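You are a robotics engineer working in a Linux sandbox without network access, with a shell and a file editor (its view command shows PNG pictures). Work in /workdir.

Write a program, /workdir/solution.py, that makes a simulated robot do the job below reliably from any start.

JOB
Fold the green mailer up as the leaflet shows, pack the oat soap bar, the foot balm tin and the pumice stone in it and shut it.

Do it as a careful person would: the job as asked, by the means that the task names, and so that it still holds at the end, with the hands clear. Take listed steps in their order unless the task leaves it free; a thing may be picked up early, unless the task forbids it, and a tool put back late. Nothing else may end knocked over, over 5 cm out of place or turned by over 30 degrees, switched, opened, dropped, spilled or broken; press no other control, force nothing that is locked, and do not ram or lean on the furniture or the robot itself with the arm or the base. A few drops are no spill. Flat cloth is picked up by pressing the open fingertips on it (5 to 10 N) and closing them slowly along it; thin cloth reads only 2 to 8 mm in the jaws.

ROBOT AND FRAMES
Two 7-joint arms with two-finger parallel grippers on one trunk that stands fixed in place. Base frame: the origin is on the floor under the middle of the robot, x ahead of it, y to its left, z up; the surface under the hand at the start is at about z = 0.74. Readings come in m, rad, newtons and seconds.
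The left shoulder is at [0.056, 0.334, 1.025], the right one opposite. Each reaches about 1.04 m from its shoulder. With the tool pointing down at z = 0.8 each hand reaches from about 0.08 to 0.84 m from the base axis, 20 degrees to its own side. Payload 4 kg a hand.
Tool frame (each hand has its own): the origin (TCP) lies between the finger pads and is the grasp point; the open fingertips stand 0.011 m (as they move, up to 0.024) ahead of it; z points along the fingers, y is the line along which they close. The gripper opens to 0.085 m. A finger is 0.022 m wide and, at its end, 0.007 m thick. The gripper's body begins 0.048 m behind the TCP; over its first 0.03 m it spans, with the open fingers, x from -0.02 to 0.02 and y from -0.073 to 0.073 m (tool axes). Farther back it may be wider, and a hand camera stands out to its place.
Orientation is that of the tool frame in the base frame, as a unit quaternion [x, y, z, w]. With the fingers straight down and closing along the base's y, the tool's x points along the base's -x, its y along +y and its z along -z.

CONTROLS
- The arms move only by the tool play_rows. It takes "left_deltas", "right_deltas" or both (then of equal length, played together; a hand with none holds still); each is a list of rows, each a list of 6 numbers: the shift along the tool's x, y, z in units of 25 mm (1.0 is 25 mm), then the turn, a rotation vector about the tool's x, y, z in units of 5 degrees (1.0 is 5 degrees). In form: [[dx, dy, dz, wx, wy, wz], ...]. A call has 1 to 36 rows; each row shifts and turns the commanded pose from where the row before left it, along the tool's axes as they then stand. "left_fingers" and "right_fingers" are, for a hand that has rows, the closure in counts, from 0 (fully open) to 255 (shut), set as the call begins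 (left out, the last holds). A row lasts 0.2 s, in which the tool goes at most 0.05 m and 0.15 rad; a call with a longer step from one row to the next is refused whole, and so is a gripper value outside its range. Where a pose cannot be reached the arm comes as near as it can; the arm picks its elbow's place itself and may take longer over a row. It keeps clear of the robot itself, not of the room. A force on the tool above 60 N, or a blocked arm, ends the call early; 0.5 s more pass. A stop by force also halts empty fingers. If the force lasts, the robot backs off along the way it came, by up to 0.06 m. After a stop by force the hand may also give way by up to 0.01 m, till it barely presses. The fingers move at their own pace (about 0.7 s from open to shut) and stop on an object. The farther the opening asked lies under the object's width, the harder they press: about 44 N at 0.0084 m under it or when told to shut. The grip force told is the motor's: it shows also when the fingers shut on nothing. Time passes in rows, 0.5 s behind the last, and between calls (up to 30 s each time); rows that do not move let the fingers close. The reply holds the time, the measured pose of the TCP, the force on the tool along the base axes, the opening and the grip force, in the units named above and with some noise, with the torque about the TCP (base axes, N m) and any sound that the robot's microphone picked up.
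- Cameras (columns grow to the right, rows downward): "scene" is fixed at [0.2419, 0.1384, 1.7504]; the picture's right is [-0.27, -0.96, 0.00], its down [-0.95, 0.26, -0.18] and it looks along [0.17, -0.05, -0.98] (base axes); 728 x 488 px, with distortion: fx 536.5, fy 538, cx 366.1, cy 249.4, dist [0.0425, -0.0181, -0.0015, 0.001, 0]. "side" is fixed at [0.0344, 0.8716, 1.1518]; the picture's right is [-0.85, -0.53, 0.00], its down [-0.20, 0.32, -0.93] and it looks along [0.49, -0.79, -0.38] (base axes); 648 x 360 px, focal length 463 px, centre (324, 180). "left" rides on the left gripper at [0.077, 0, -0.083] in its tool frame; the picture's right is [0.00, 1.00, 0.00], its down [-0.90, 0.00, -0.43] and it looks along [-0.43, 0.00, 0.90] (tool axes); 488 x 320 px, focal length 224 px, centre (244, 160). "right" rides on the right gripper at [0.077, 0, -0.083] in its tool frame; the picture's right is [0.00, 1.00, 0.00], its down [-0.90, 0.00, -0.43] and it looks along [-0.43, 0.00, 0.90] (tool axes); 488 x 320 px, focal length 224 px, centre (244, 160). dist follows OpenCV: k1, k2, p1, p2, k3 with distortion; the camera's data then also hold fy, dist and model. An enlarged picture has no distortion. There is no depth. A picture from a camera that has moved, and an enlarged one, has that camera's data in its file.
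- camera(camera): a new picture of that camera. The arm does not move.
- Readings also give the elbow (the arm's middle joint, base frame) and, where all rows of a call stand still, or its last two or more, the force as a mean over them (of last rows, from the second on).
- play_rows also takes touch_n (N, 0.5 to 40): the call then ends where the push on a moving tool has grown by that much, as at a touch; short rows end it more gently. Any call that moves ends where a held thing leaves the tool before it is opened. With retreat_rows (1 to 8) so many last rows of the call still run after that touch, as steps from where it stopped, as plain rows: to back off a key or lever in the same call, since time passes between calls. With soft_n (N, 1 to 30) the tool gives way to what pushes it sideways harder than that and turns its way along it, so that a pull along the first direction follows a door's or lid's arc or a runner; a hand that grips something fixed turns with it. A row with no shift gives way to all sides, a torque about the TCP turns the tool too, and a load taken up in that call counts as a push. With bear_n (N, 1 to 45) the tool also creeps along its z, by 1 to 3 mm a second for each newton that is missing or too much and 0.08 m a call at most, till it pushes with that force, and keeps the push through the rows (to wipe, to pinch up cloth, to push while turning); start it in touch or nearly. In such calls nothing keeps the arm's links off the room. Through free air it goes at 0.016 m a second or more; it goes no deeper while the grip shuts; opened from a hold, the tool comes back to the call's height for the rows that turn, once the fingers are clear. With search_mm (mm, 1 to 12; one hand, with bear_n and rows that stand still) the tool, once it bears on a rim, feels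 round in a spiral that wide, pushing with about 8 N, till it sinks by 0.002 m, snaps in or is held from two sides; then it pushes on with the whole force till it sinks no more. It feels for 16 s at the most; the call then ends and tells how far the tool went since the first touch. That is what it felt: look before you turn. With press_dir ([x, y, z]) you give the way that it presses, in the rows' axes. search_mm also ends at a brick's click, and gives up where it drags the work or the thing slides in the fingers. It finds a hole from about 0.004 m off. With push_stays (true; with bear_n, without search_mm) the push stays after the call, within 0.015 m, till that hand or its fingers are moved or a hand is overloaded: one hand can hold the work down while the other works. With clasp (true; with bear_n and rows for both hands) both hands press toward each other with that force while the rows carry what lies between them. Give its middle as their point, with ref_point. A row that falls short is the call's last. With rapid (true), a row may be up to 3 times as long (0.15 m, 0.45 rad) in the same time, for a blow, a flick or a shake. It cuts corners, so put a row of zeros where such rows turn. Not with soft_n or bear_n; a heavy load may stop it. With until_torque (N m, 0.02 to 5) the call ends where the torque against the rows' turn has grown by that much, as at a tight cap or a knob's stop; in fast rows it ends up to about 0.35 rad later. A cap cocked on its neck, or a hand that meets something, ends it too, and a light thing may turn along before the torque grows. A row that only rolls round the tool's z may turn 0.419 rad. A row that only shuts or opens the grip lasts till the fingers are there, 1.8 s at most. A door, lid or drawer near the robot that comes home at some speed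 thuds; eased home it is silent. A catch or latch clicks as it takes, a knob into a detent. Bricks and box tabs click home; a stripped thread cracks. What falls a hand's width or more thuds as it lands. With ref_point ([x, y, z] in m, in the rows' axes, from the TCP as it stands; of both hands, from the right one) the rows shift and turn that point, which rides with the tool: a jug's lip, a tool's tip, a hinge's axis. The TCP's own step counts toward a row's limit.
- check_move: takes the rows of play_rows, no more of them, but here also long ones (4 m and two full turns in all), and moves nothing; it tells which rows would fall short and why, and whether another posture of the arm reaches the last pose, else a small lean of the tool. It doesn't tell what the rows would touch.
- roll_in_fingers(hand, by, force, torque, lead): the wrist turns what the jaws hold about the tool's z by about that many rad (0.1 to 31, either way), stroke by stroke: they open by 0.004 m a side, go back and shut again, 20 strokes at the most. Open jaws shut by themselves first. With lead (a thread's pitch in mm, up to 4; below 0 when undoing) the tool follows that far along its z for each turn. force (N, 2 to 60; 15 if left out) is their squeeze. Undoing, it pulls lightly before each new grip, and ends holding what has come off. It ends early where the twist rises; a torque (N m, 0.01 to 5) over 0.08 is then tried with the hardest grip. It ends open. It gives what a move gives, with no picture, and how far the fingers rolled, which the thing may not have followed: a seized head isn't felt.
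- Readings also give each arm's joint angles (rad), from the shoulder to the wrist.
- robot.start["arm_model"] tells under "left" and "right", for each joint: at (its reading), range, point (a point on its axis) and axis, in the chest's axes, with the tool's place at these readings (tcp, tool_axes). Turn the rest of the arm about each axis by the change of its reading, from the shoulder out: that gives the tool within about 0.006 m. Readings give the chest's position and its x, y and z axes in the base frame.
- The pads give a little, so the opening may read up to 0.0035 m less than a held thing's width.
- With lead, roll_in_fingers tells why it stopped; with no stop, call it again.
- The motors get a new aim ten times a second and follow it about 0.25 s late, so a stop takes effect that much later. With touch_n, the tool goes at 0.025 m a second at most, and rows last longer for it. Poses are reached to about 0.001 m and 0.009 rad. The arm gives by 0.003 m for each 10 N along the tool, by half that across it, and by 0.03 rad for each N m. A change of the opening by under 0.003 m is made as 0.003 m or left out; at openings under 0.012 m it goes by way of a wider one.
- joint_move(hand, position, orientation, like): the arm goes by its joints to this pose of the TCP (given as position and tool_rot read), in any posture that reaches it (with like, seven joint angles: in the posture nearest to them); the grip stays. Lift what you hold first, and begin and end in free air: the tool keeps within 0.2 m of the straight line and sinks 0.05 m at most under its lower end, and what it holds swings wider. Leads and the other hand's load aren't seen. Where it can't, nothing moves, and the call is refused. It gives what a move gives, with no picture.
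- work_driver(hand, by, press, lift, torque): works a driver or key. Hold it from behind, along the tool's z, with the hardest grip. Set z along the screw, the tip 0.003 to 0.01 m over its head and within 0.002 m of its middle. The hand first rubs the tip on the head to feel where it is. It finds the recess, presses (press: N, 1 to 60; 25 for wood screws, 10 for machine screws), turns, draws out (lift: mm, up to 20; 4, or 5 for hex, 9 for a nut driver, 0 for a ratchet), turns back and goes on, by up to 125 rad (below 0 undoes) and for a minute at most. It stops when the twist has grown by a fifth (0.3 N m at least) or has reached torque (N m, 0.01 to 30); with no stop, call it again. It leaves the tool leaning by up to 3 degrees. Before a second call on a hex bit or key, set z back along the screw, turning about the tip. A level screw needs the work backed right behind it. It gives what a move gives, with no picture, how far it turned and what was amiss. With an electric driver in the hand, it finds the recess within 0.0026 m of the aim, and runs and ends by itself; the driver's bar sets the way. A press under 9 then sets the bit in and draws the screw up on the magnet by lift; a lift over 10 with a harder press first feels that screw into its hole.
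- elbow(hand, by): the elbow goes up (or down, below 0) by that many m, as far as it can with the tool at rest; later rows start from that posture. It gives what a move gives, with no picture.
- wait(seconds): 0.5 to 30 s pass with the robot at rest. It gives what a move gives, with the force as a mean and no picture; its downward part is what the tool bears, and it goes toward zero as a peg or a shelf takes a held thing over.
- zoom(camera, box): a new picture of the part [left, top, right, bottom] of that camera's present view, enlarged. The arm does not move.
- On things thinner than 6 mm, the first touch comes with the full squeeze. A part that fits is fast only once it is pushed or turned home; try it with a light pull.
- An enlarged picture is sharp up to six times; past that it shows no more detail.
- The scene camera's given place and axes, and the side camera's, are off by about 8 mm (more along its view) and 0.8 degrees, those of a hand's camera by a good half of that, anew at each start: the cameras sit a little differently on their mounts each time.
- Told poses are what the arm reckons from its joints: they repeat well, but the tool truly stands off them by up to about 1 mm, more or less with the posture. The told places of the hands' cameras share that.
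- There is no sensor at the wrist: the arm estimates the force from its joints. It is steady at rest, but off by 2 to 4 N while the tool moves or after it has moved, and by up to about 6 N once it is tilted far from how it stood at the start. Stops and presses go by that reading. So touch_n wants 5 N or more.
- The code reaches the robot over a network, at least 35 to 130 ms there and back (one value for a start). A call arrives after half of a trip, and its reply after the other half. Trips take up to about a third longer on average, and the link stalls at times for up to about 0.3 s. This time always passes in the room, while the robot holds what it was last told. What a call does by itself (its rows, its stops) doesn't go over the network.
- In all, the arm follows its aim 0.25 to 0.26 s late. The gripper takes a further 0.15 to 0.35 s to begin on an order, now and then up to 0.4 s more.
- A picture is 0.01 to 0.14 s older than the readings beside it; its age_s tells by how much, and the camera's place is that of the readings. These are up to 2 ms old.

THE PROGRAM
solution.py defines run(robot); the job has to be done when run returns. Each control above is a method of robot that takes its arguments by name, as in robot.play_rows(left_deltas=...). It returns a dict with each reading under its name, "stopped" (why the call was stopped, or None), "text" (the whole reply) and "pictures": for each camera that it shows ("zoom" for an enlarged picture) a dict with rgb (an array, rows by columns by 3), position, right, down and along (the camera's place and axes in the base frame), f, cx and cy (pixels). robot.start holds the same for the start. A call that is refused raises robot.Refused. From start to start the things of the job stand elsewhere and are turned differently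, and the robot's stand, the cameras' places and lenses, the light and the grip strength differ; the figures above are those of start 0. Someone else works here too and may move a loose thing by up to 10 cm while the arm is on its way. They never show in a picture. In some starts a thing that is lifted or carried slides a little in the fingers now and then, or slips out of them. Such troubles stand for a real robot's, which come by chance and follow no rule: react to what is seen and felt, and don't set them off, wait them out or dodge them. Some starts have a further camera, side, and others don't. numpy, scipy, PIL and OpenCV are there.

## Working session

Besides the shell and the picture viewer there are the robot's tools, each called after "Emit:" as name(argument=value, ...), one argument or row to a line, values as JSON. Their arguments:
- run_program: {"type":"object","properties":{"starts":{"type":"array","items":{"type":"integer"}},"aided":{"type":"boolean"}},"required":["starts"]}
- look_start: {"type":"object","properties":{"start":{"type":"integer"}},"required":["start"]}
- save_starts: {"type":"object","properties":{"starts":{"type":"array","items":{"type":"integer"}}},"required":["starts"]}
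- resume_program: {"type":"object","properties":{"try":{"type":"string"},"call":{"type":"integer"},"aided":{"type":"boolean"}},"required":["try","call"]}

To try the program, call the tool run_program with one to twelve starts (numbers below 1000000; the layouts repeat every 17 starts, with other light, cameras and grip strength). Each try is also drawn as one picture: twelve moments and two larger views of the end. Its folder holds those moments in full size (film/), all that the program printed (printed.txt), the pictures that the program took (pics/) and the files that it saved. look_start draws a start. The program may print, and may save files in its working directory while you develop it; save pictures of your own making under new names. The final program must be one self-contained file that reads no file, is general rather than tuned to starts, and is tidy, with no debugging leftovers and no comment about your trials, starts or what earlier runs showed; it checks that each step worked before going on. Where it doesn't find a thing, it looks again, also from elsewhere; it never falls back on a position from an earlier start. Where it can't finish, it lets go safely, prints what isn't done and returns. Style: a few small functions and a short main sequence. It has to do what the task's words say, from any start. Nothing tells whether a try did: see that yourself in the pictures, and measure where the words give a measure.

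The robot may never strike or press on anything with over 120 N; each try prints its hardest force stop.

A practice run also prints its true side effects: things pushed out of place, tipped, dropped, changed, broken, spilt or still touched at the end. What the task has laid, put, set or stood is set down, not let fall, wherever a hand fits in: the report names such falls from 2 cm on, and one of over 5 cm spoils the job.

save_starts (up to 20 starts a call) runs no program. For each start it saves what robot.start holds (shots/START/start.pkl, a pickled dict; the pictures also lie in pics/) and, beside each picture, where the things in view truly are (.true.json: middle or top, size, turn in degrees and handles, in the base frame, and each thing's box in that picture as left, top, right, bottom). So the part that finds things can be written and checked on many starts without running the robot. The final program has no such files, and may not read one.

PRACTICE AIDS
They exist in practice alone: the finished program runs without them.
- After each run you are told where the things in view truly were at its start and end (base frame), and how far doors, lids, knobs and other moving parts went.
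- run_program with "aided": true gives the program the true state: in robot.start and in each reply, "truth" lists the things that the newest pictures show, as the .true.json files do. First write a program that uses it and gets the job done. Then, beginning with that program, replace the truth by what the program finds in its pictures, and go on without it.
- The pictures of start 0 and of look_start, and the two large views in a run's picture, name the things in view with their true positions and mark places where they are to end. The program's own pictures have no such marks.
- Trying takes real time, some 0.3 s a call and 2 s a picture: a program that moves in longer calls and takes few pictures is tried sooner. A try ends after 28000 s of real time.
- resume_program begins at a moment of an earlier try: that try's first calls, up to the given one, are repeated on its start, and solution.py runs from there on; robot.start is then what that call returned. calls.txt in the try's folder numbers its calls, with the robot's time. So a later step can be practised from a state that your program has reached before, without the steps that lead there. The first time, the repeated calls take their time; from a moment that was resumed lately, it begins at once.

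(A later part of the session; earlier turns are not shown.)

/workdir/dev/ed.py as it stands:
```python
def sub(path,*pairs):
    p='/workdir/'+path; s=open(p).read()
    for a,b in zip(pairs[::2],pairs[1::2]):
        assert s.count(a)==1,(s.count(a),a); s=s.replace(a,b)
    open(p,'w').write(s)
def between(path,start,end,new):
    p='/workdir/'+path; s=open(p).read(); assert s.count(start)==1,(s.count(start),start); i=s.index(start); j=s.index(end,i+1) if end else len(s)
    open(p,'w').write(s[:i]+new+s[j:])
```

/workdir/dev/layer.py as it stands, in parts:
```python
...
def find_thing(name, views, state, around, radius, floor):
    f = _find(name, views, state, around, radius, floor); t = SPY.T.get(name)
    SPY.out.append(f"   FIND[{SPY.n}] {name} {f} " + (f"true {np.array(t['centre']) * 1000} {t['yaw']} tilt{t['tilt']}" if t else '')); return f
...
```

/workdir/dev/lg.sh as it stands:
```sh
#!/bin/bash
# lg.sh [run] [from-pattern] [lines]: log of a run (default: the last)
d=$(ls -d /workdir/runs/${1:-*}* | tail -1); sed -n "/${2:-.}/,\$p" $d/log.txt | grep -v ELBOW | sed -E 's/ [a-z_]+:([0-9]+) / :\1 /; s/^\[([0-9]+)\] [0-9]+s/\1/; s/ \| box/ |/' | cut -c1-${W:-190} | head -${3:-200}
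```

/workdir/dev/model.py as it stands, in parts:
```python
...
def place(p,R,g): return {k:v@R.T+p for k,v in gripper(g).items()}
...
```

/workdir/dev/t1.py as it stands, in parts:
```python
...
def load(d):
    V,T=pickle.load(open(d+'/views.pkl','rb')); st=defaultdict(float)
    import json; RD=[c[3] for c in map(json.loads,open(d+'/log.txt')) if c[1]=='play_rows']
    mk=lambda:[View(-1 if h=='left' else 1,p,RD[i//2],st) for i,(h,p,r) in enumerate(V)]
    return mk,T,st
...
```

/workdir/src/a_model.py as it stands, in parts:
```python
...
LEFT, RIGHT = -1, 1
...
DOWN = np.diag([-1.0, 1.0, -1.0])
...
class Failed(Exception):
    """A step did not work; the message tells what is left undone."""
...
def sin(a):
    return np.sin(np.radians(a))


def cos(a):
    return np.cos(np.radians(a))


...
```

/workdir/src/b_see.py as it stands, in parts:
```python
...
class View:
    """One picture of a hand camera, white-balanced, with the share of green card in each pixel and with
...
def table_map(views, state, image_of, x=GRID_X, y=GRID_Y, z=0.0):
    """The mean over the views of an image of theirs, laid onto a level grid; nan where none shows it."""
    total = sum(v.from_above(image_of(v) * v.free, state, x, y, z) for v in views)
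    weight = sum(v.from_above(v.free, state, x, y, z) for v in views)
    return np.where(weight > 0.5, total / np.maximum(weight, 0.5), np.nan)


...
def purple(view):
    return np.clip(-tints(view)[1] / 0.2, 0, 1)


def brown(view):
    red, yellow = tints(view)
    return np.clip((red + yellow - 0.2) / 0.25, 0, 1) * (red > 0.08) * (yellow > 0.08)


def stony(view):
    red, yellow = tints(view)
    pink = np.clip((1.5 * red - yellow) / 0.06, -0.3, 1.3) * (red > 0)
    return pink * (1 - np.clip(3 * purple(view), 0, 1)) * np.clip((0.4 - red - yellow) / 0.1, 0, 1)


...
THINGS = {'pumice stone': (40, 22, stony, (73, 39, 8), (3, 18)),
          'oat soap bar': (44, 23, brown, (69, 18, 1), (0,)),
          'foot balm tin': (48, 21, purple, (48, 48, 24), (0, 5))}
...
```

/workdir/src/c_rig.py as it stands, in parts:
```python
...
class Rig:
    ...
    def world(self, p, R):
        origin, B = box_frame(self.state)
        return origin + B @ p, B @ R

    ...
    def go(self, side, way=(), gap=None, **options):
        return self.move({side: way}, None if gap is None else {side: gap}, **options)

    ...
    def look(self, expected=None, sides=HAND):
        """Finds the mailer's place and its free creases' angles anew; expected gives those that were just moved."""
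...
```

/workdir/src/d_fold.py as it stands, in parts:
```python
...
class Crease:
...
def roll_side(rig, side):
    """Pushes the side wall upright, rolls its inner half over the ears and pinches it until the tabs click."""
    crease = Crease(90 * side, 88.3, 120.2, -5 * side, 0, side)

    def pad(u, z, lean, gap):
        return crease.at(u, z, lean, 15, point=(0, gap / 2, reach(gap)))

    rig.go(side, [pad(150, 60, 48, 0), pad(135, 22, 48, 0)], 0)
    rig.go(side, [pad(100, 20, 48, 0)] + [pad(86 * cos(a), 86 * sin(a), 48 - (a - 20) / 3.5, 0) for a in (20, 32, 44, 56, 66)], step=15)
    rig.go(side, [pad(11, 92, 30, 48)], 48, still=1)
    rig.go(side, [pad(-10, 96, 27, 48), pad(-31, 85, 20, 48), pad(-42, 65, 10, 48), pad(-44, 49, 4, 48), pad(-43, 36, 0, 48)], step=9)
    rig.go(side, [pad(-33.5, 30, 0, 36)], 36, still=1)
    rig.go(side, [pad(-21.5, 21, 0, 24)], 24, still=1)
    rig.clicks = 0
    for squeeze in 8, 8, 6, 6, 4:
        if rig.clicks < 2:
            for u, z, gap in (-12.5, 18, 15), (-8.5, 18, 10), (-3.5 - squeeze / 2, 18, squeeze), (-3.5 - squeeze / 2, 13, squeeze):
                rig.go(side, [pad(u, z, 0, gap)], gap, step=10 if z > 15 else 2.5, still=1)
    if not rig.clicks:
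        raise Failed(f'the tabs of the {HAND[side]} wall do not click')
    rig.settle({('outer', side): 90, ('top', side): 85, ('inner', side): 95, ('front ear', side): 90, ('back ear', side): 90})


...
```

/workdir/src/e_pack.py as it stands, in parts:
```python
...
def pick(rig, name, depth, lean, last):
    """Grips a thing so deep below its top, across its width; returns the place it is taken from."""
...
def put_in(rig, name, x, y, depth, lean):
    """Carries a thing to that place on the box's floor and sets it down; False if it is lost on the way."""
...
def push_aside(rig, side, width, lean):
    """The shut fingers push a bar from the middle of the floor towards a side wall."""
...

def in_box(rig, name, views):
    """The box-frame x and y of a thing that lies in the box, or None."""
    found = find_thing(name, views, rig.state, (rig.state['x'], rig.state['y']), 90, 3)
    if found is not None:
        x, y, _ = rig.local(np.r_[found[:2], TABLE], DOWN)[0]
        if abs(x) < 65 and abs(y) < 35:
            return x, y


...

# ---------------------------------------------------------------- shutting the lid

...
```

Emit:
resume_program(
  try="034_start12",
  call=128,
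  aided=true,
)

```text
start 12: the program ran to its end; ended at 299 s after 86 calls; force stops 0; side effects: gift mailer lid is still touched; gift mailer left dust is still touched; picture: runs/035_start12/film.png
truly, at the start (base frame, m): green mailer middle [0.434, 0.226, 0.741], turned -168.0 degrees; oat soap bar middle [0.384, -0.143, 0.755], turned -115.0 degrees; green mailer inside top [0.435, 0.223, 0.743], turned -168.0 degrees; foot balm tin middle [0.455, -0.176, 0.754], turned -115.0 degrees; pumice stone middle [0.526, -0.209, 0.755], turned -115.0 degrees; green mailer left outer wall middle [0.549, 0.251, 0.741], turned to -0.0 degrees (shut 90.0, open 0.0); green mailer left front ear middle [0.523, 0.329, 0.741], turned to -0.0 degrees (shut 90.0, open 0.0); green mailer front wall middle [0.417, 0.307, 0.741], turned to 0.0 degrees (shut 90.0, open 0.0); green mailer left wall top middle [0.581, 0.258, 0.741], turned to 0.0 degrees (shut 90.0, open 0.0); green mailer left back ear middle [0.558, 0.17, 0.741], turned to 0.0 degrees (shut 90.0, open 0.0); green mailer back wall middle [0.452, 0.145, 0.741], turned to -0.0 degrees (shut 90.0, open 0.0); green mailer left inner wall middle [0.612, 0.265, 0.741], turned to 0.0 degrees (shut 90.0, open 0.0); gift tray middle [0.455, -0.176, 0.746], turned -115.0 degrees; green mailer right outer wall middle [0.319, 0.202, 0.741], turned to -0.0 degrees (shut 90.0, open 0.0); green mailer left lid wing middle [0.565, 0.086, 0.741], turned to 0.0 degrees (shut 90.0, open 0.0); green mailer lid middle [0.469, 0.066, 0.741], turned to -0.0 degrees (shut 90.0, open 0.0)
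truly, at the end (base frame, m): green mailer middle [0.44, 0.213, 0.742], turned -90.0 degrees; oat soap bar middle [0.384, -0.143, 0.755], turned -115.0 degrees; green mailer inside top [0.444, 0.213, 0.743], turned -90.0 degrees; foot balm tin middle [0.455, -0.176, 0.754], turned -115.0 degrees; pumice stone middle [0.441, 0.262, 0.754], turned 1.0 degrees; green mailer left lid wing middle [0.493, 0.312, 0.853], turned to 0.0 degrees (shut 90.0, open 0.0); green mailer lid middle [0.494, 0.213, 0.852], turned to 0.6 degrees (shut 90.0, open 0.0); green mailer left wall top middle [0.439, 0.298, 0.799], turned to 93.1 degrees (shut 90.0, open 0.0); green mailer tuck flap middle [0.494, 0.213, 0.93], turned to 1.3 degrees (shut 90.0, open 0.0); green mailer front wall middle [0.385, 0.212, 0.77], turned to 89.4 degrees (shut 90.0, open 0.0); green mailer back wall middle [0.494, 0.213, 0.771], turned to 89.4 degrees (shut 90.0, open 0.0); green mailer left back ear middle [0.469, 0.298, 0.769], turned to 89.5 degrees (shut 90.0, open 0.0); green mailer right wall top middle [0.44, 0.128, 0.8], turned to 85.5 degrees (shut 90.0, open 0.0); green mailer left inner wall middle [0.439, 0.294, 0.771], turned to 86.2 degrees (shut 90.0, open 0.0); green mailer left outer wall middle [0.439, 0.301, 0.771], turned to 89.5 degrees (shut 90.0, open 0.0); green mailer left front ear middle [0.408, 0.298, 0.769], turned to 89.5 degrees (shut 90.0, open 0.0)
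truly, parts that move: green mailer left outer wall turns from 90 (shut) to 0 (open) degrees: -0 at the start, -0 to 90.4 on the way, 89.5 at the end; green mailer left front ear turns from 90 (shut) to 0 (open) degrees: -0 at the start, -0 to 160.9 on the way, 89.5 at the end; green mailer front wall turns from 90 (shut) to 0 (open) degrees: 0 at the start, 0 to 92.6 on the way, 89.4 at the end; green mailer left wall top turns from 90 (shut) to 0 (open) degrees: 0 at the start, 0 to 99.3 on the way, 93.1 at the end; green mailer left back ear turns from 90 (shut) to 0 (open) degrees: 0 at the start, 0 to 160.5 on the way, 89.5 at the end; green mailer back wall turns from 90 (shut) to 0 (open) degrees: -0 at the start, -0 to 89.4 on the way, 89.4 at the end; green mailer left inner wall turns from 90 (shut) to 0 (open) degrees: 0 at the start, 0 to 98.7 on the way, 86.2 at the end; green mailer right outer wall turns from 90 (shut) to 0 (open) degrees: -0 at the start, -0 to 90.4 on the way, 89.5 at the end
FAILED in pack at call 214: the pumice stone is not seen in the box
```

```bash
cd /workdir; dev/lg.sh
```

```text
== roll_left_wall
129 :805 |l [-197,-9,91] F[2,1,2] g66/0 | 441,217,-90 back=88 front=92 lid=1 Rbe=90 Rfe=90
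   LOOK[132] err 0.8,1.1,0.0 q0.98 0.3s Lbe=87/85 Lfe=84/88 Rbe=89/90 Rfe=86/90 back=89/88 front=95/92 lid=-1/1 tuck=2/-1
133 :808 |l [-197,-8,30] F[0,0,2] g66/0 |r [86,10,15] F[-1,-1,1] g3/19 | 440,217,-90 TILT7 back=88 front=92 Rbe=90 Rfe=90 Ro=6
134 :809 |l [-166,-9,30] F[-2,-1,0] g66/0 | 440,217,-90 TILT7 front=92 Lfe=82 Rbe=90 Rfe=90 Ro=6
135 :810 |r [84,10,15] F[-1,-1,1] g3/19 | 441,218,-90 front=92 Lbe=81 Lfe=82 Li=4 Lo=8 Lt=5 Rbe=90 Rfe=90
136 :811 |l [-211,-9,106] F[0,0,-2] g66/0 | 441,217,-90 back=86 front=90 Li=1 Lt=1 lid=1 Rbe=90 Rfe=90
   LOOK[138] err 0.9,1.0,-0.3 q0.91 0.4s Lbe=87/81 Lfe=84/82 Li=-0/1 Lo=22/8 Lt=4/1 Rbe=91/90 Rfe=86/90 back=88/86 front=94/90 lid=-1/1 tuck=3/-1
139 :825 |l [-224,-5,22] F[-1,2,0] g0/19 | 441,217,-90 back=86 front=90 Li=1 Lo=23 Lt=1 Rbe=90 Rfe=90
140 :826 |l [-124,-5,79] F[-2,1,-2] g0/19 | 440,217,-90 front=90 Lbe=86 Lfe=88 Li=5 Lo=68 Lt=5 Rbe=90 Rfe=91
141 :827 |l [-121,-5,81] F[-1,1,-1] g48/0 | 440,217,-90 front=90 Lbe=89 Lfe=89 Li=4 Lo=85 Lt=5 Rbe=90 Rfe=90
142 :828 |l [-70,-5,37] F[2,1,3] g48/1 | 440,217,-90 front=90 Lbe=90 Lfe=90 Li=24 Lo=90 Lt=99 Rbe=91 Rfe=91
143 :829 |l [-73,-6,31] F[4,1,3] g37/1 | 440,218,-90 front=90 Lbe=90 Lfe=90 Li=38 Lo=90 Lt=99 Rbe=89 Rfe=89
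144 :830 |l [-79,-6,23] F[6,1,2] g24/1 | 440,218,-90 front=90 Lbe=90 Lfe=90 Li=60 Lo=90 Lt=99 Rbe=89 Rfe=89
145 :835 |l [-82,-5,22] F[6,0,9] g22/18 | 441,219,-90 front=90 Lbe=89 Lfe=89 Li=71 Lo=89 Lt=92 Rbe=89 Rfe=89
146 :835 |l [-83,-5,22] F[7,0,8] g20/19 | 441,219,-90 front=90 Lbe=89 Lfe=89 Li=80 Lo=89 Lt=85 Rbe=89 Rfe=89
147 :835 |l [-83,-5,22] F[7,1,8] g19/18 | 441,219,-90 front=90 Lbe=89 Lfe=89 Li=84 Lo=89 Lt=83 Rbe=89 Rfe=89
148 :835 |l [-83,-5,22] F[6,-1,20] g19/17 | 441,219,-90 front=90 Lbe=89 Lfe=89 Li=84 Lo=89 Lt=83 Rbe=89 Rfe=89
149 :835 |l [-83,-5,22] F[5,0,8] g18/10 | 441,219,-90 front=90 Lbe=89 Lfe=89 Li=85 Lo=89 Lt=83 Rbe=89 Rfe=89
150 :835 |l [-86,-5,19] F[2,1,1] g10/0 | 441,218,-90 front=90 Lbe=90 Lfe=90 Li=99 Lo=90 Lt=81 Rbe=89 Rfe=89
    > heard: click, click
    > stopped in row 2 (left hand): the held thing left the tool; the commanded pose is now the measured one
151 :835 |l [-85,-5,18] F[1,1,2] g10/0 | 441,217,-90 front=90 Lbe=90 Lfe=90 Li=99 Lo=90 Lt=81 Rbe=90 Rfe=90
152 :835 |l [-85,-5,18] F[0,0,1] g10/5 | 441,216,-90 front=90 Lbe=90 Lfe=90 Li=99 Lo=90 Lt=82 Rbe=90 Rfe=90
153 :835 |l [-85,-5,15] F[0,-1,6] g10/4 | 441,216,-90 front=90 Lbe=90 Lfe=90 Li=99 Lo=90 Lt=82 Rbe=90 Rfe=90
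== roll_right_wall
154 :847 |r [84,11,15] F[0,-1,0] g24/0 | 441,216,-90 front=90 Lbe=90 Lfe=90 Li=99 Lo=90 Lt=82 Rbe=81 Rfe=81
155 :848 |r [88,-32,77] F[0,-1,0] g24/0 | 441,216,-90 back=87 front=90 Lbe=90 Lfe=90 Li=99 Lo=90 Lt=82 Rbe=81 Rfe=81
156 :805 |r [196,-8,91] F[-1,2,0] g66/0 | 441,216,-90 back=87 front=90 Lbe=90 Lfe=90 Li=99 Lo=90 Lt=82
   LOOK[159] err 1.1,0.0,-0.4 q0.96 0.2s Rbe=92/81 Rfe=86/81 back=87/87 front=90/90 lid=1/1 tuck=5/-1
160 :808 |l [-87,-4,15] F[3,-1,2] g10/4 |r [196,-9,30] F[0,0,2] g66/0 | 441,216,-90 TILT6 back=87 front=90 Lbe=90 Lfe=90 Li=99 Lo=90 Lt=82
161 :809 |r [165,-9,30] F[1,1,0] g66/0 | 441,216,-90 TILT6 front=90 Lbe=90 Lfe=90 Li=99 Lo=90 Lt=82 Rfe=81
162 :810 |l [-86,-4,14] F[1,-1,4] g10/4 | 440,216,-90 front=90 Lbe=90 Lfe=90 Li=99 Lo=90 Lt=82 Rbe=81 Rfe=81 Ri=3 Ro=7 Rt=4
163 :811 |r [209,-9,106] F[-1,0,-1] g66/0 | 441,216,-90 back=87 front=89 Lbe=90 Lfe=90 Li=99 Lo=90 Lt=82 lid=1 Ri=1 Rt=1
   LOOK[165] err 1.8,-0.1,-0.3 q0.95 0.4s Rbe=93/81 Rfe=86/81 Ri=-1/1 Ro=21/7 Rt=6/1 back=86/87 front=90/89 lid=2/1 tuck=3/-1
166 :825 |r [223,-5,23] F[-1,0,0] g0/18 | 441,216,-90 back=87 front=89 Lbe=90 Lfe=90 Li=99 Lo=90 Lt=82 Ri=1 Ro=22 Rt=1
167 :826 |r [123,-5,80] F[2,0,0] g0/18 | 441,215,-90 Lbe=90 Lfe=90 Li=99 Lo=90 Lt=82 Rbe=87 Rfe=87 Ri=5 Ro=67 Rt=6
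168 :827 |r [120,-5,82] F[2,0,0] g48/0 | 441,216,-90 Lbe=90 Lfe=90 Li=98 Lo=90 Lt=82 Rbe=89 Rfe=89 Ri=5 Ro=83 Rt=6
169 :828 |r [69,-5,39] F[0,0,3] g48/1 | 441,215,-90 front=88 Lbe=90 Lfe=90 Li=98 Lo=90 Lt=82 Rbe=90 Rfe=90 Ri=24 Ro=90 Rt=99
170 :829 |r [72,-6,31] F[-2,1,1] g37/1 | 440,214,-90 front=88 Lbe=90 Lfe=90 Li=98 Lo=90 Lt=82 Rbe=90 Rfe=90 Ri=38 Ro=90 Rt=99
171 :830 |r [79,-5,23] F[-4,0,3] g24/2 | 441,215,-90 front=88 Lbe=90 Lfe=90 Li=98 Lo=90 Lt=82 Rbe=90 Rfe=90 Ri=60 Ro=90 Rt=99
172 :835 |r [81,-6,23] F[-4,0,5] g21/13 | 441,214,-90 front=88 Lbe=90 Lfe=90 Li=98 Lo=90 Lt=82 Rbe=89 Rfe=89 Ri=72 Ro=89 Rt=91
173 :835 |r [82,-5,23] F[-4,-1,5] g20/20 | 441,214,-90 front=88 Lbe=90 Lfe=90 Li=98 Lo=90 Lt=82 Rbe=89 Rfe=89 Ri=79 Ro=89 Rt=87
174 :835 |r [82,-5,23] F[-4,-1,6] g20/20 | 441,214,-90 front=88 Lbe=90 Lfe=90 Li=98 Lo=90 Lt=82 Rbe=89 Rfe=89 Ri=79 Ro=89 Rt=86
175 :835 |r [82,-5,23] F[-2,-1,13] g20/20 | 441,214,-90 front=88 Lbe=90 Lfe=90 Li=98 Lo=90 Lt=82 Rbe=89 Rfe=89 Ri=80 Ro=89 Rt=86
176 :835 |r [82,-5,23] F[-2,0,8] g20/11 | 441,214,-90 front=88 Lbe=90 Lfe=90 Li=98 Lo=90 Lt=82 Rbe=89 Rfe=89 Ri=80 Ro=89 Rt=86
177 :835 |r [83,-5,23] F[-3,-1,8] g16/14 | 441,214,-90 front=88 Lbe=90 Lfe=90 Li=98 Lo=90 Lt=82 Rbe=89 Rfe=89 Ri=94 Ro=89 Rt=76
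178 :835 |r [84,-5,21] F[-3,1,5] g10/4 | 441,215,-90 front=88 Lbe=90 Lfe=90 Li=98 Lo=90 Lt=82 Rbe=90 Rfe=90 Ri=100 Ro=90 Rt=80
    > heard: click, click
179 :835 |r [84,-4,16] F[-2,0,7] g10/4 | 441,215,-90 front=89 Lbe=90 Lfe=90 Li=98 Lo=90 Lt=82 Rbe=90 Rfe=90 Ri=100 Ro=90 Rt=80
== finish_box
180 :857 |l [-86,-4,17] F[4,0,-1] g10/4 |r [85,-5,18] F[-2,0,1] g10/4 | 441,215,-90 front=89 Lbe=90 Lfe=90 Li=98 Lo=90 Lt=82 Rbe=90 Rfe=90 Ri=100 Ro=90 Rt=80
181 :859 |l [-86,-4,17] F[3,0,0] g10/4 |r [84,-5,18] F[-2,1,1] g10/3 | 441,211,-90 front=89 Lbe=90 Lfe=90 Li=98 Lo=90 Lt=82 Rbe=90 Rfe=90 Ri=100 Ro=90 Rt=80
182 :860 |l [-86,-4,17] F[2,0,0] g22/0 |r [84,-5,19] F[-2,-1,0] g22/0 | 440,213,-90 front=89 Lbe=90 Lfe=90 Li=97 Lo=90 Lt=82 Rbe=90 Rfe=90 Ri=99 Ro=90 Rt=80
183 :861 |l [-87,-25,92] F[2,0,-2] g22/0 |r [85,-25,95] F[-1,1,0] g22/0 | 440,213,-90 Lbe=90 Lfe=90 Li=97 Lo=90 Lt=82 Rfe=90 Ri=99 Ro=90 Rt=80
   LOOK[185] err 1.2,0.8,0.1 q0.94 0.2s lid=-4/1 tuck=3/-1
186 :865 |r [84,0,67] F[-1,1,2] g0/18 | 440,213,-90 Lfe=90 Li=97 Lo=90 Lt=82 Rbe=90 Rfe=90 Ri=99 Ro=90 Rt=80
187 :866 |r [82,0,64] F[1,-2,17] g0/14 | 440,213,-90 Lfe=90 Li=97 Lo=90 Lt=82 Rbe=90 Rfe=90 Ri=94 Ro=90 Rt=85
188 :867 |r [84,0,102] F[0,-1,-2] g0/19 | 440,213,-90 Lfe=90 Li=97 Lo=90 Lt=82 Rbe=90 Rfe=90 Ri=94 Ro=90 Rt=86
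189 :865 |l [-83,0,66] F[0,0,1] g0/19 | 440,213,-90 Lbe=90 Lfe=90 Li=97 Lo=90 Lt=82 Rfe=90 Ri=94 Ro=90 Rt=86
190 :866 |l [-82,0,62] F[-2,-4,26] g0/14 | 440,213,-90 Lbe=90 Lfe=90 Li=86 Lo=90 Lt=94 Rfe=90 Ri=94 Ro=90 Rt=86
191 :867 |l [-83,0,101] F[0,0,0] g0/19 | 440,213,-90 Lbe=90 Lfe=90 Li=86 Lo=90 Lt=93 Rfe=90 Ri=94 Ro=90 Rt=86
== hold_lid
192 :882 |l [-151,54,125] F[-3,0,2] g36/0 | 440,213,-90 front=89 Lt=93 lid=1 Rbe=90 Rfe=90 Ri=94 Ro=90 Rt=86 tuck=1
   LOOK[194] err 1.0,0.5,0.4 q0.67 1.8s lid=2/1 tuck=3/1
195 :883 |l [-64,53,125] F[-4,1,2] g36/0 | 440,213,-90 Lbe=90 Lt=93 lid=1 Rbe=90 Rfe=90 Ri=94 Ro=90 Rt=86 tuck=1
196 :884 |l [-64,54,124] F[-3,1,2] g3/19 | 439,213,-90 Lbe=90 Lt=93 lid=1 Rbe=90 Rfe=90 Ri=94 Ro=90 Rt=86 tuck=1
== pack
197 :900 |r [417,11,180] F[-1,1,0] g85/0 | 439,213,-90 back=89 front=89 Lbe=90 Lfe=90 Li=86 Lo=90 Lt=93 tuck=1
   FIND[199] pumice stone [ 525. -208.   66.] true [ 526. -209.  755.] -115.0 tilt0
200 :922 |r [454,65,115] F[-1,0,2] g85/0 | 439,213,-90 back=89 front=89 Lbe=90 Lfe=90 Li=86 Lo=90 Lt=93 tuck=1
   FIND[201] pumice stone [ 525. -210.   63.] true [ 526. -209.  755.] -115.0 tilt0
202 :928 |r [422,80,52] F[-1,1,2] g58/0 | 439,213,-90 back=89 front=89 Lbe=90 Lfe=90 Li=86 Lo=90 Lt=93 tuck=1
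203 :929 |r [422,80,13] F[-1,0,1] g58/0 | 439,213,-90 back=89 front=89 Lbe=90 Lfe=90 Li=86 Lo=90 Lt=93 tuck=1
204 :930 |r [423,80,10] F[0,1,3] g40/18 | 439,213,-90 back=89 front=89 Lbe=90 Lfe=90 Li=86 Lo=90 Lt=93 tuck=1
205 :932 |r [423,80,46] F[-1,1,-1] g40/18 | 439,213,-90 back=89 front=89 Lbe=90 Lfe=90 Li=86 Lo=90 Lt=93 tuck=1
206 :954 |r [-21,-1,89] F[1,-1,0] g40/18 | 439,213,-90 back=89 front=89 Lbe=90 Lfe=90 Li=86 Lo=90 Lt=93 Rt=86 tuck=1
207 :954 |r [-22,3,9] F[0,0,1] g40/18 | 439,213,-90 back=89 front=89 Lbe=90 Lfe=90 Li=86 Lo=90 Lt=93 Ri=94 tuck=1
208 :957 |r [-22,3,10] F[0,0,2] g44/0 | 439,213,-90 back=89 front=89 Lbe=90 Lfe=90 Li=86 Lo=90 Lt=93 Ri=94 tuck=1
209 :958 |r [-21,-1,40] F[-1,0,0] g44/0 | 439,213,-90 back=89 front=89 Lbe=90 Lfe=90 Li=86 Lo=90 Lt=93 Rt=86 tuck=1
210 :967 |r [14,3,36] F[-2,0,1] g0/14 | 440,213,-90 back=89 front=89 Li=86 Lt=93 Rbe=90 Rfe=90 Ri=94 Ro=90 Rt=86
211 :968 |r [-16,4,10] F[1,2,2] g0/14 | 440,213,-90 back=89 front=89 Lbe=90 Lfe=90 Li=86 Lo=90 Lt=93 Ri=94 tuck=1
212 :969 |r [-9,4,92] F[-2,0,-1] g0/15 | 440,213,-90 back=89 front=89 Lbe=90 Lfe=90 Li=86 Lo=90 Lt=93 Rt=86 tuck=1
   LOOK[214] err 0.8,0.6,0.5 q0.92 0.2s lid=-1/1 tuck=3/1
   FIND[214] pumice stone None true [441. 262. 754.] 1.0 tilt0
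FAILED in pack at call 214: the pumice stone is not seen in the box
```

```bash
cd /workdir; ls runs/035_start12/pics | tail -12; cat dev/mont.py; cat dev/layer.py
```

```text
228_left.json
228_left.png
229_right.json
229_right.png
235_right.json
235_right.png
237_right.json
237_right.png
250_left.json
250_left.png
251_right.json
251_right.png
import sys,cv2,numpy as np
# mont.py out cols width files...
out,cols,w=sys.argv[1],int(sys.argv[2]),int(sys.argv[3])
ims=[]
for f in sys.argv[4:]:
    im=cv2.imread(f); h=int(w*2/3); s=min(w/im.shape[1],h/im.shape[0])
    im=cv2.resize(im,None,fx=s,fy=s,interpolation=cv2.INTER_AREA if s<1 else cv2.INTER_CUBIC)
    c=np.zeros((h,w,3),np.uint8); c[:im.shape[0],:im.shape[1]]=im[:h,:w]
    cv2.putText(c,f.split('/')[-1][:-4],(4,14),0,0.5,(0,0,255),1); ims.append(c)
while len(ims)%cols: ims.append(ims[0]*0)
cv2.imwrite(out,np.vstack([np.hstack(ims[i:i+cols]) for i in range(0,len(ims),cols)]))


# ================= dev layer (not part of the final program)
import pickle, base64, zlib, sys, time, traceback
np.set_printoptions(precision=1, suppress=True, linewidth=200)
NAMES = {'front wall': 'front', 'back wall': 'back', 'lid': 'lid', 'tuck flap': 'tuck'}
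for _s, _h in HAND.items():
    NAMES.update({f'{_h} {a}': (b, _s) for a, b in (('front ear', 'front ear'), ('back ear', 'back ear'), ('outer wall', 'outer'), ('wall top', 'top'), ('inner wall', 'inner'), ('lid wing', 'wing'))})
def short(k): return k if isinstance(k, str) else 'LR'[k[1] > 0] + {'front ear': 'fe', 'back ear': 'be', 'outer': 'o', 'top': 't', 'inner': 'i', 'wing': 'w'}[k[0]]
class Spy:
    def __init__(s, robot):
        s.robot, s.start, s.Refused = robot, robot.start, robot.Refused
        s.n, s.out, s.looks, s.marks, s.pics, s.T, s.fresh, s.calls = FIRST, [], [], {}, [], {}, {}, []
        s.snaps = {}; s.rig = None; s.note(robot.start)
    def snap(s): s.snaps[s.n] = dict(goal=dict(s.rig.goal), state=dict(s.rig.state), springy=set(s.rig.springy))
    def note(s, r):
        s.fresh = {t['name'].replace('green mailer ', ''): t for t in r.get('truth') or []}; s.T.update(s.fresh)
    def angles(s): return ' '.join(f"{short(NAMES[n])}={t['now']:.0f}" for n, t in sorted(s.fresh.items()) if n in NAMES and abs(t['now']) > .9)
    def box(s):
        t = s.fresh.get('green mailer')
        return f"box {t['centre'][0]*1000:.0f},{t['centre'][1]*1000:.0f},{t['yaw']:.0f}" + (f" TILT{t['tilt']}" if t['tilt'] > 1 else '') if t else ''
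    def __getattr__(s, name):
        def call(**k):
            s.snap(); s.n += 1; r = getattr(s.robot, name)(**k); s.note(r)
            f = sys._getframe(1)
            while f.f_code.co_name in ('play', 'move', 'go', 'arrive', 'posture', '<listcomp>', 'views', 'look', '_look', 'set_elbow'): f = f.f_back
            where = f'{f.f_code.co_name}:{f.f_lineno}'
            if name == 'camera':
                p = r['pictures'][k['camera']]
                s.pics.append((s.n, k['camera'], {**p, 'rgb': cv2.imencode('.png', p['rgb'])[1].tobytes()}, {q: v for q, v in s.rig.reply.items() if q.startswith(('left_', 'right_'))}, dict(s.T), where, dict(s.rig.state)))
            else:
                o = f"[{s.n}] {r['t']:.0f}s {where}" + ' ELBOW' * (name == 'elbow')
                for side, h in HAND.items():
                    if h + '_deltas' in k or k.get('hand') == h:
                        p, R = s.rig.local(*measured(r, side)); g = r[h + '_finger_gap'] * 1000
                        o += f" |{h[0]} {(p + R[:, 2] * reach(min(g, 85))).round().astype(int).tolist()} F{(box_frame(s.rig.state)[1].T @ r[h + '_force']).round().astype(int).tolist()} g{g:.0f}/{r[h + '_gripper_force']:.0f}"
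                s.out.append(o.replace(', ', ',') + ' | ' + s.box() + ' ' + s.angles())
                s.calls.append((s.n, name, k, {q: v for q, v in r.items() if q.startswith(('left_', 'right_'))}, r.get('truth')))
                for l in r['text'].split('\n'):
                    if not l.startswith(('t:', 'left_', 'right_', 'chest', 'left joints allow', 'right joints allow', 'stops so far')): s.out.append('    > ' + l[:220])
            return r
        return call
_look, _fit, _find = Rig.look, fit, find_thing
SHARE = [0]
def fit(*a, **k):
    st, q = _fit(*a, **k); st['share'] = q; return st, q
def look(self, expected=None, sides=HAND):
    spy = self.robot; before = dict(self.state), set(self.springy); t0 = time.process_time()
    try: return _look(self, expected, sides)
    finally:
        t = spy.T.get('green mailer'); st = self.state
        spy.looks.append((spy.n, before, expected, list(sides), dict(st)))
        e = ''
        if t:
            d = rot('z', -st['yaw'])[:2, :2] @ (np.array([st['x'], st['y']]) - np.array(t['centre'][:2]) * 1000)
            e = f"err {d[0]:.1f},{d[1]:.1f},{st['yaw'] - t['yaw']:.1f} "
        truth = {NAMES[n]: v['now'] for n, v in spy.T.items() if n in NAMES}
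        spy.out.append(f"   LOOK[{spy.n}] {e}q{st['share']:.2f} {time.process_time() - t0:.1f}s " + ' '.join(sorted(f"{short(k)}={st[k]:.0f}/{truth.get(k, -1):.0f}" for k in self.springy)))
Rig.look = look
def find_thing(name, views, state, around, radius, floor):
    f = _find(name, views, state, around, radius, floor); t = SPY.T.get(name)
    SPY.out.append(f"   FIND[{SPY.n}] {name} {f} " + (f"true {np.array(t['centre']) * 1000} {t['yaw']} tilt{t['tilt']}" if t else '')); return f
def run(robot):
    global SPY
    spy = SPY = Spy(robot); rig = spy.rig = Rig(spy); names = [s.__name__ for s in STEPS]
    if RESUME:
        m = pickle.loads(zlib.decompress(base64.b64decode(RESUME)))
        rig.goal, rig.state, rig.springy = m['goal'], defaultdict(float, m['state']), m['springy']
        if m['table']: rig.table = Table.__new__(Table); rig.table.__dict__.update(m['table'])
    result = 'DONE'
    try:
        for step in STEPS[names.index(BEGIN):names.index(END) + 1]:
            spy.marks[step.__name__] = dict(n=spy.n, goal=dict(rig.goal), state=dict(rig.state), springy=set(rig.springy), table=rig.table and dict(rig.table.__dict__))
            spy.out.append('== ' + step.__name__); step(rig)
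        spy.marks['end'] = dict(n=spy.n, goal=dict(rig.goal), state=dict(rig.state), springy=set(rig.springy), table=rig.table and dict(rig.table.__dict__))
    except (Failed, robot.Refused) as problem: result = f'FAILED in {step.__name__} at call {spy.n}: {problem}'
    except Exception: result = 'CRASH ' + traceback.format_exc()[-700:]
    print(result); spy.out.append(result)
    if 'dry' not in robot.start:
        spy.snap(); open('log.txt', 'w').write('\n'.join(spy.out) + '\n')
        pickle.dump(dict(looks=spy.looks, marks=spy.marks, pics=spy.pics, calls=spy.calls, snaps=spy.snaps), open('dump.pkl', 'wb'))
```

```bash
cd /workdir; P=runs/035_start12/pics; python3 dev/mont.py /tmp/m.png 3 488 $P/228_left.png $P/229_right.png $P/235_right.png $P/237_right.png $P/250_left.png $P/251_right.png
```

```text
(no output)
```

View /tmp/m.png

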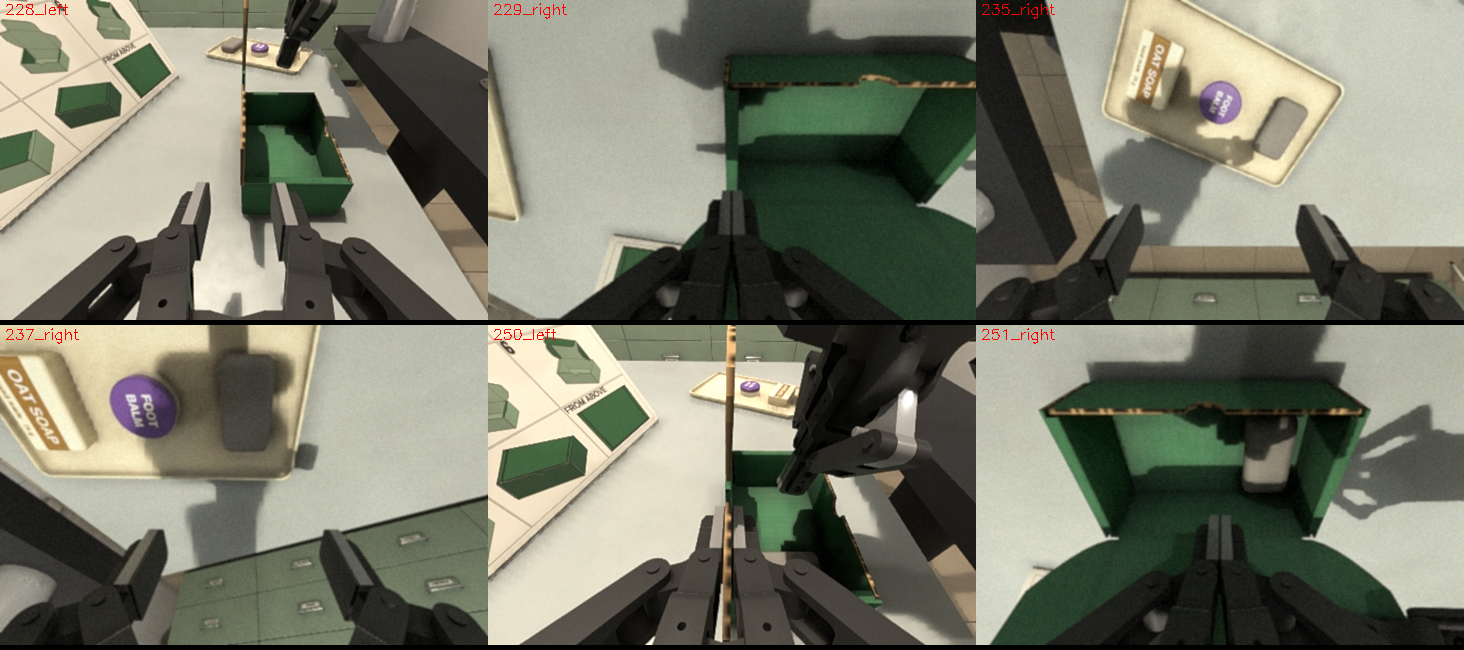

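```bash
cd /workdir; cat > dev/load.py <<'EOF'
import pickle,glob,cv2,numpy as np
exec(''.join(open(f).read() for f in sorted(glob.glob('/workdir/src/*.py'))))
np.set_printoptions(precision=1,suppress=True,linewidth=200)
def dump(run): return pickle.load(open(glob.glob(f'/workdir/runs/{run}*')[0]+'/dump.pkl','rb'))
def view(D,n):
    n,cam,p,reply,T,where,state=[q for q in D['pics'] if q[0]==n][0]
    st=defaultdict(float,state); p={**p,'rgb':cv2.imdecode(np.frombuffer(p['rgb'],np.uint8),1)}
    return View(-1 if cam=='left' else 1,p,reply,st),st,T
EOF
cat > /tmp/t.py <<'EOF'
exec(open('/workdir/dev/load.py').read())
D=dump('035')
v,st,T=view(D,214)
print(find_thing('pumice stone',[v],st,(st['x'],st['y']),90,3))
ims=[np.clip(stony(v),0,1),v.green,np.clip(v.rgb[...,1]/100,0,1)]
v2,st,T=view(D,201); ims+=[np.clip(stony(v2),0,1),brown(v2),purple(v2)]
for n in 199,201:
    v2,st,T=view(D,n)
    for name in THINGS: print(n,name,find_thing(name,[v2],st,(455,-176),240,4),np.array(T[name]['centre'])*1000,T[name]['yaw'])
cv2.imwrite('/tmp/m.png',np.vstack([np.hstack(ims[:3]),np.hstack(ims[3:])])*255)
EOF
python3 /tmp/t.py
```

```text
None
199 pumice stone [ 525. -208.   66.] [ 526. -209.  755.] -115.0
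199 oat soap bar [ 383. -143.   65.] [ 384. -143.  755.] -115.0
199 foot balm tin [ 454. -176.    0.] [ 455. -176.  754.] -115.0
201 pumice stone [ 525. -210.   63.] [ 526. -209.  755.] -115.0
201 oat soap bar [ 383. -143.   65.] [ 384. -143.  755.] -115.0
201 foot balm tin [ 456. -176.    0.] [ 455. -176.  754.] -115.0[ WARN:0@1.355] global loadsave.cpp:1063 imwrite_ Unsupported depth image for selected encoder is fallbacked to CV_8U.
```

View /tmp/m.png

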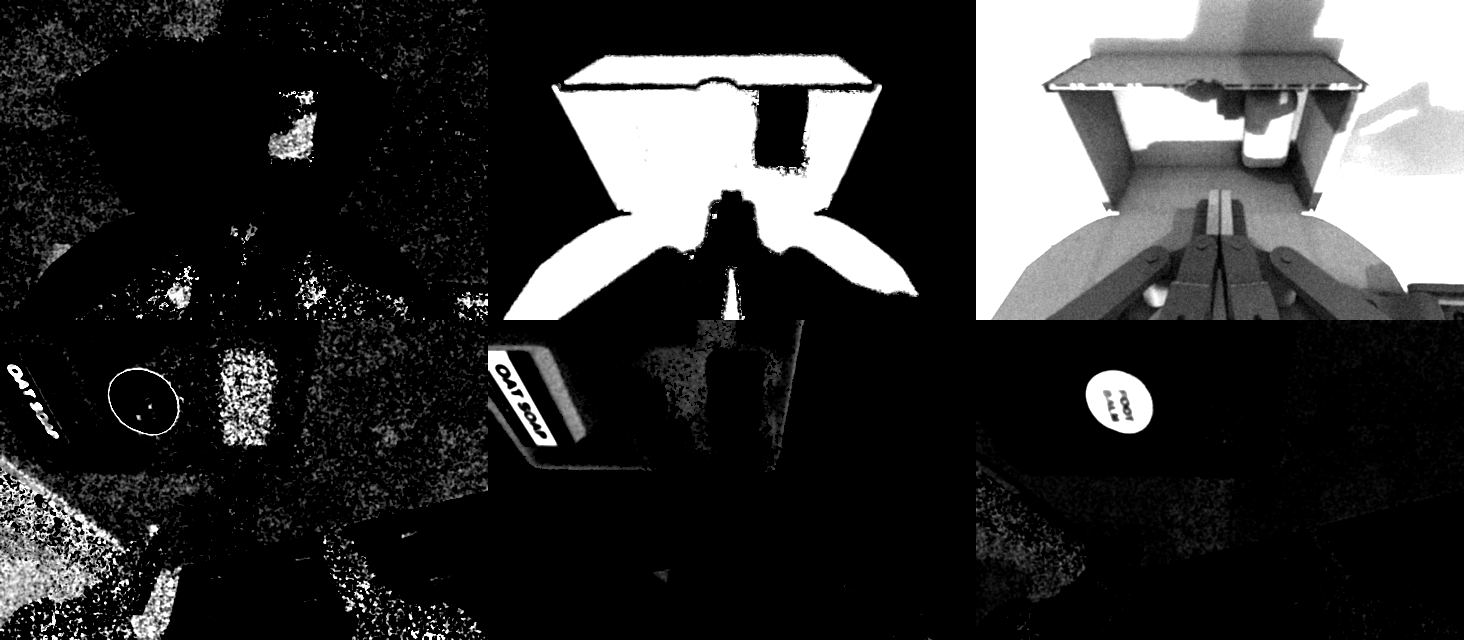

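```bash
cd /workdir; cat > /tmp/e.py <<'EOF'
import sys; sys.path.insert(0,'dev')
from ed import *
between('src/d_fold.py', "    rig.go(side, [pad(100, 20, 48, 0)]", "    if not rig.clicks:", """    rig.go(side, [pad(104, 20, 48, 0)] + [pad(93 * cos(a), 93 * sin(a), 48 - (a - 20) / 3.5, 0) for a in (20, 32, 44, 56, 66)], step=15)
    rig.go(side, [pad(12, 99, 30, 54)], 54, still=1)
    rig.go(side, [pad(*k, 54) for k in ((-11, 104, 27), (-37, 91, 20), (-50, 67, 10), (-51, 48, 4), (-48, 33, 0))], step=10)
    rig.go(side, [pad(-37.5, 23, 0, 41)], 41, still=1)
    rig.go(side, [pad(-24.5, 15, 0, 27)], 27, still=1)
    rig.clicks = 0
    for z, squeeze in (13, 8), (15, 8), (12, 6), (16, 6), (12, 4):
        for gap in (17, 11, squeeze) * (rig.clicks < 2):
            rig.go(side, [pad(min(2.5 - gap, -3.5 - gap / 2), z, 0, gap)], gap, still=1)
""")
between('src/e_pack.py', "def in_box(rig", "# ---------------------------------------------------------------- shutting", '''def lies_at(rig, x, y):
    """Whether something covers the box's floor round that place."""
    view = rig.look()[-1]
    patch = np.array([[rig.world(np.array([x + i, y + j, 0]), DOWN)[0] for i in range(-12, 13, 2)] for j in range(0, 13, 2)])
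    return np.nanmean(table_map([view], rig.state, lambda v: v.green, patch[..., 0], patch[..., 1], 24)) < 0.3


def pack(rig):
    """The two bars go to the side walls, leaving room for the lid's wings; the tin goes between them."""
    for name, side in ('pumice stone', LEFT), ('oat soap bar', RIGHT), ('foot balm tin', 0):
        width, last = THINGS[name][0], rig.table.tray
        x, y, depth, lean = (22 * side, 3, 17, 14) if side else (-1, -14, 10, 0)
        for _ in range(4):
            last = pick(rig, name, depth, lean, last)[:2]
            if put_in(rig, name, x, y, depth, lean):
                break
        else:
            raise Failed(f'the {name} keeps slipping out')
        if side:
            push_aside(rig, side, width, lean)
        if not lies_at(rig, 50 * side, y):
            raise Failed(f'the {name} is not seen in its place in the box')


''')
EOF
python3 /tmp/e.py; python3 dev/mk.py resume 034_start12 roll_left_wall
```

```text
034_start12 call 128
```

Emit:
resume_program(
  try="034_start12",
  call=128,
  aided=true,
)

```text
start 12: the program ran to its end; ended at 427 s after 178 calls; force stops 0; side effects: none; picture: runs/036_start12/film.png
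truly, at the start (base frame, m): green mailer middle [0.434, 0.226, 0.741], turned -168.0 degrees; oat soap bar middle [0.384, -0.143, 0.755], turned -115.0 degrees; green mailer inside top [0.435, 0.223, 0.743], turned -168.0 degrees; foot balm tin middle [0.455, -0.176, 0.754], turned -115.0 degrees; pumice stone middle [0.526, -0.209, 0.755], turned -115.0 degrees; green mailer left outer wall middle [0.549, 0.251, 0.741], turned to -0.0 degrees (shut 90.0, open 0.0); green mailer left front ear middle [0.523, 0.329, 0.741], turned to -0.0 degrees (shut 90.0, open 0.0); green mailer front wall middle [0.417, 0.307, 0.741], turned to 0.0 degrees (shut 90.0, open 0.0); green mailer left wall top middle [0.581, 0.258, 0.741], turned to 0.0 degrees (shut 90.0, open 0.0); green mailer left back ear middle [0.558, 0.17, 0.741], turned to 0.0 degrees (shut 90.0, open 0.0); green mailer back wall middle [0.452, 0.145, 0.741], turned to -0.0 degrees (shut 90.0, open 0.0); green mailer left inner wall middle [0.612, 0.265, 0.741], turned to 0.0 degrees (shut 90.0, open 0.0); gift tray middle [0.455, -0.176, 0.746], turned -115.0 degrees; green mailer right outer wall middle [0.319, 0.202, 0.741], turned to -0.0 degrees (shut 90.0, open 0.0); green mailer left lid wing middle [0.565, 0.086, 0.741], turned to 0.0 degrees (shut 90.0, open 0.0); green mailer lid middle [0.469, 0.066, 0.741], turned to -0.0 degrees (shut 90.0, open 0.0)
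truly, at the end (base frame, m): green mailer middle [0.445, 0.222, 0.741], turned -81.0 degrees; green mailer lid middle [0.446, 0.222, 0.8], turned to 88.7 degrees (shut 90.0, open 0.0); green mailer tuck flap middle [0.394, 0.214, 0.774], turned to 90.9 degrees (shut 90.0, open 0.0); green mailer front wall middle [0.391, 0.213, 0.77], turned to 89.2 degrees (shut 90.0, open 0.0); green mailer right wall top middle [0.458, 0.137, 0.8], turned to 85.8 degrees (shut 90.0, open 0.0); green mailer left wall top middle [0.432, 0.306, 0.8], turned to 90.1 degrees (shut 90.0, open 0.0); green mailer right lid wing middle [0.457, 0.145, 0.778], turned to 88.9 degrees (shut 90.0, open 0.0); green mailer left outer wall middle [0.432, 0.309, 0.771], turned to 89.5 degrees (shut 90.0, open 0.0); green mailer left lid wing middle [0.433, 0.298, 0.778], turned to 89.3 degrees (shut 90.0, open 0.0); green mailer right inner wall middle [0.458, 0.141, 0.772], turned to 93.5 degrees (shut 90.0, open 0.0); green mailer left inner wall middle [0.433, 0.302, 0.771], turned to 89.2 degrees (shut 90.0, open 0.0); green mailer left back ear middle [0.462, 0.31, 0.769], turned to 89.5 degrees (shut 90.0, open 0.0); green mailer left front ear middle [0.402, 0.301, 0.769], turned to 89.5 degrees (shut 90.0, open 0.0); green mailer right outer wall middle [0.459, 0.134, 0.771], turned to 89.5 degrees (shut 90.0, open 0.0); green mailer back wall middle [0.498, 0.23, 0.771], turned to 91.2 degrees (shut 90.0, open 0.0); gift tray middle [0.455, -0.176, 0.746], turned -115.0 degrees
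truly, parts that move: green mailer left outer wall turns from 90 (shut) to 0 (open) degrees: -0 at the start, -0 to 90.4 on the way, 89.5 at the end; green mailer left front ear turns from 90 (shut) to 0 (open) degrees: -0 at the start, -0 to 90 on the way, 89.5 at the end; green mailer front wall turns from 90 (shut) to 0 (open) degrees: 0 at the start, 0 to 92.5 on the way, 89.2 at the end; green mailer left wall top turns from 90 (shut) to 0 (open) degrees: 0 at the start, 0 to 99 on the way, 90.1 at the end; green mailer left back ear turns from 90 (shut) to 0 (open) degrees: 0 at the start, 0 to 90 on the way, 89.5 at the end; green mailer back wall turns from 90 (shut) to 0 (open) degrees: -0 at the start, -0 to 91.3 on the way, 91.2 at the end; green mailer left inner wall turns from 90 (shut) to 0 (open) degrees: 0 at the start, 0 to 109.7 on the way, 89.2 at the end; green mailer right outer wall turns from 90 (shut) to 0 (open) degrees: -0 at the start, -0 to 90.4 on the way, 89.5 at the end
DONE
```

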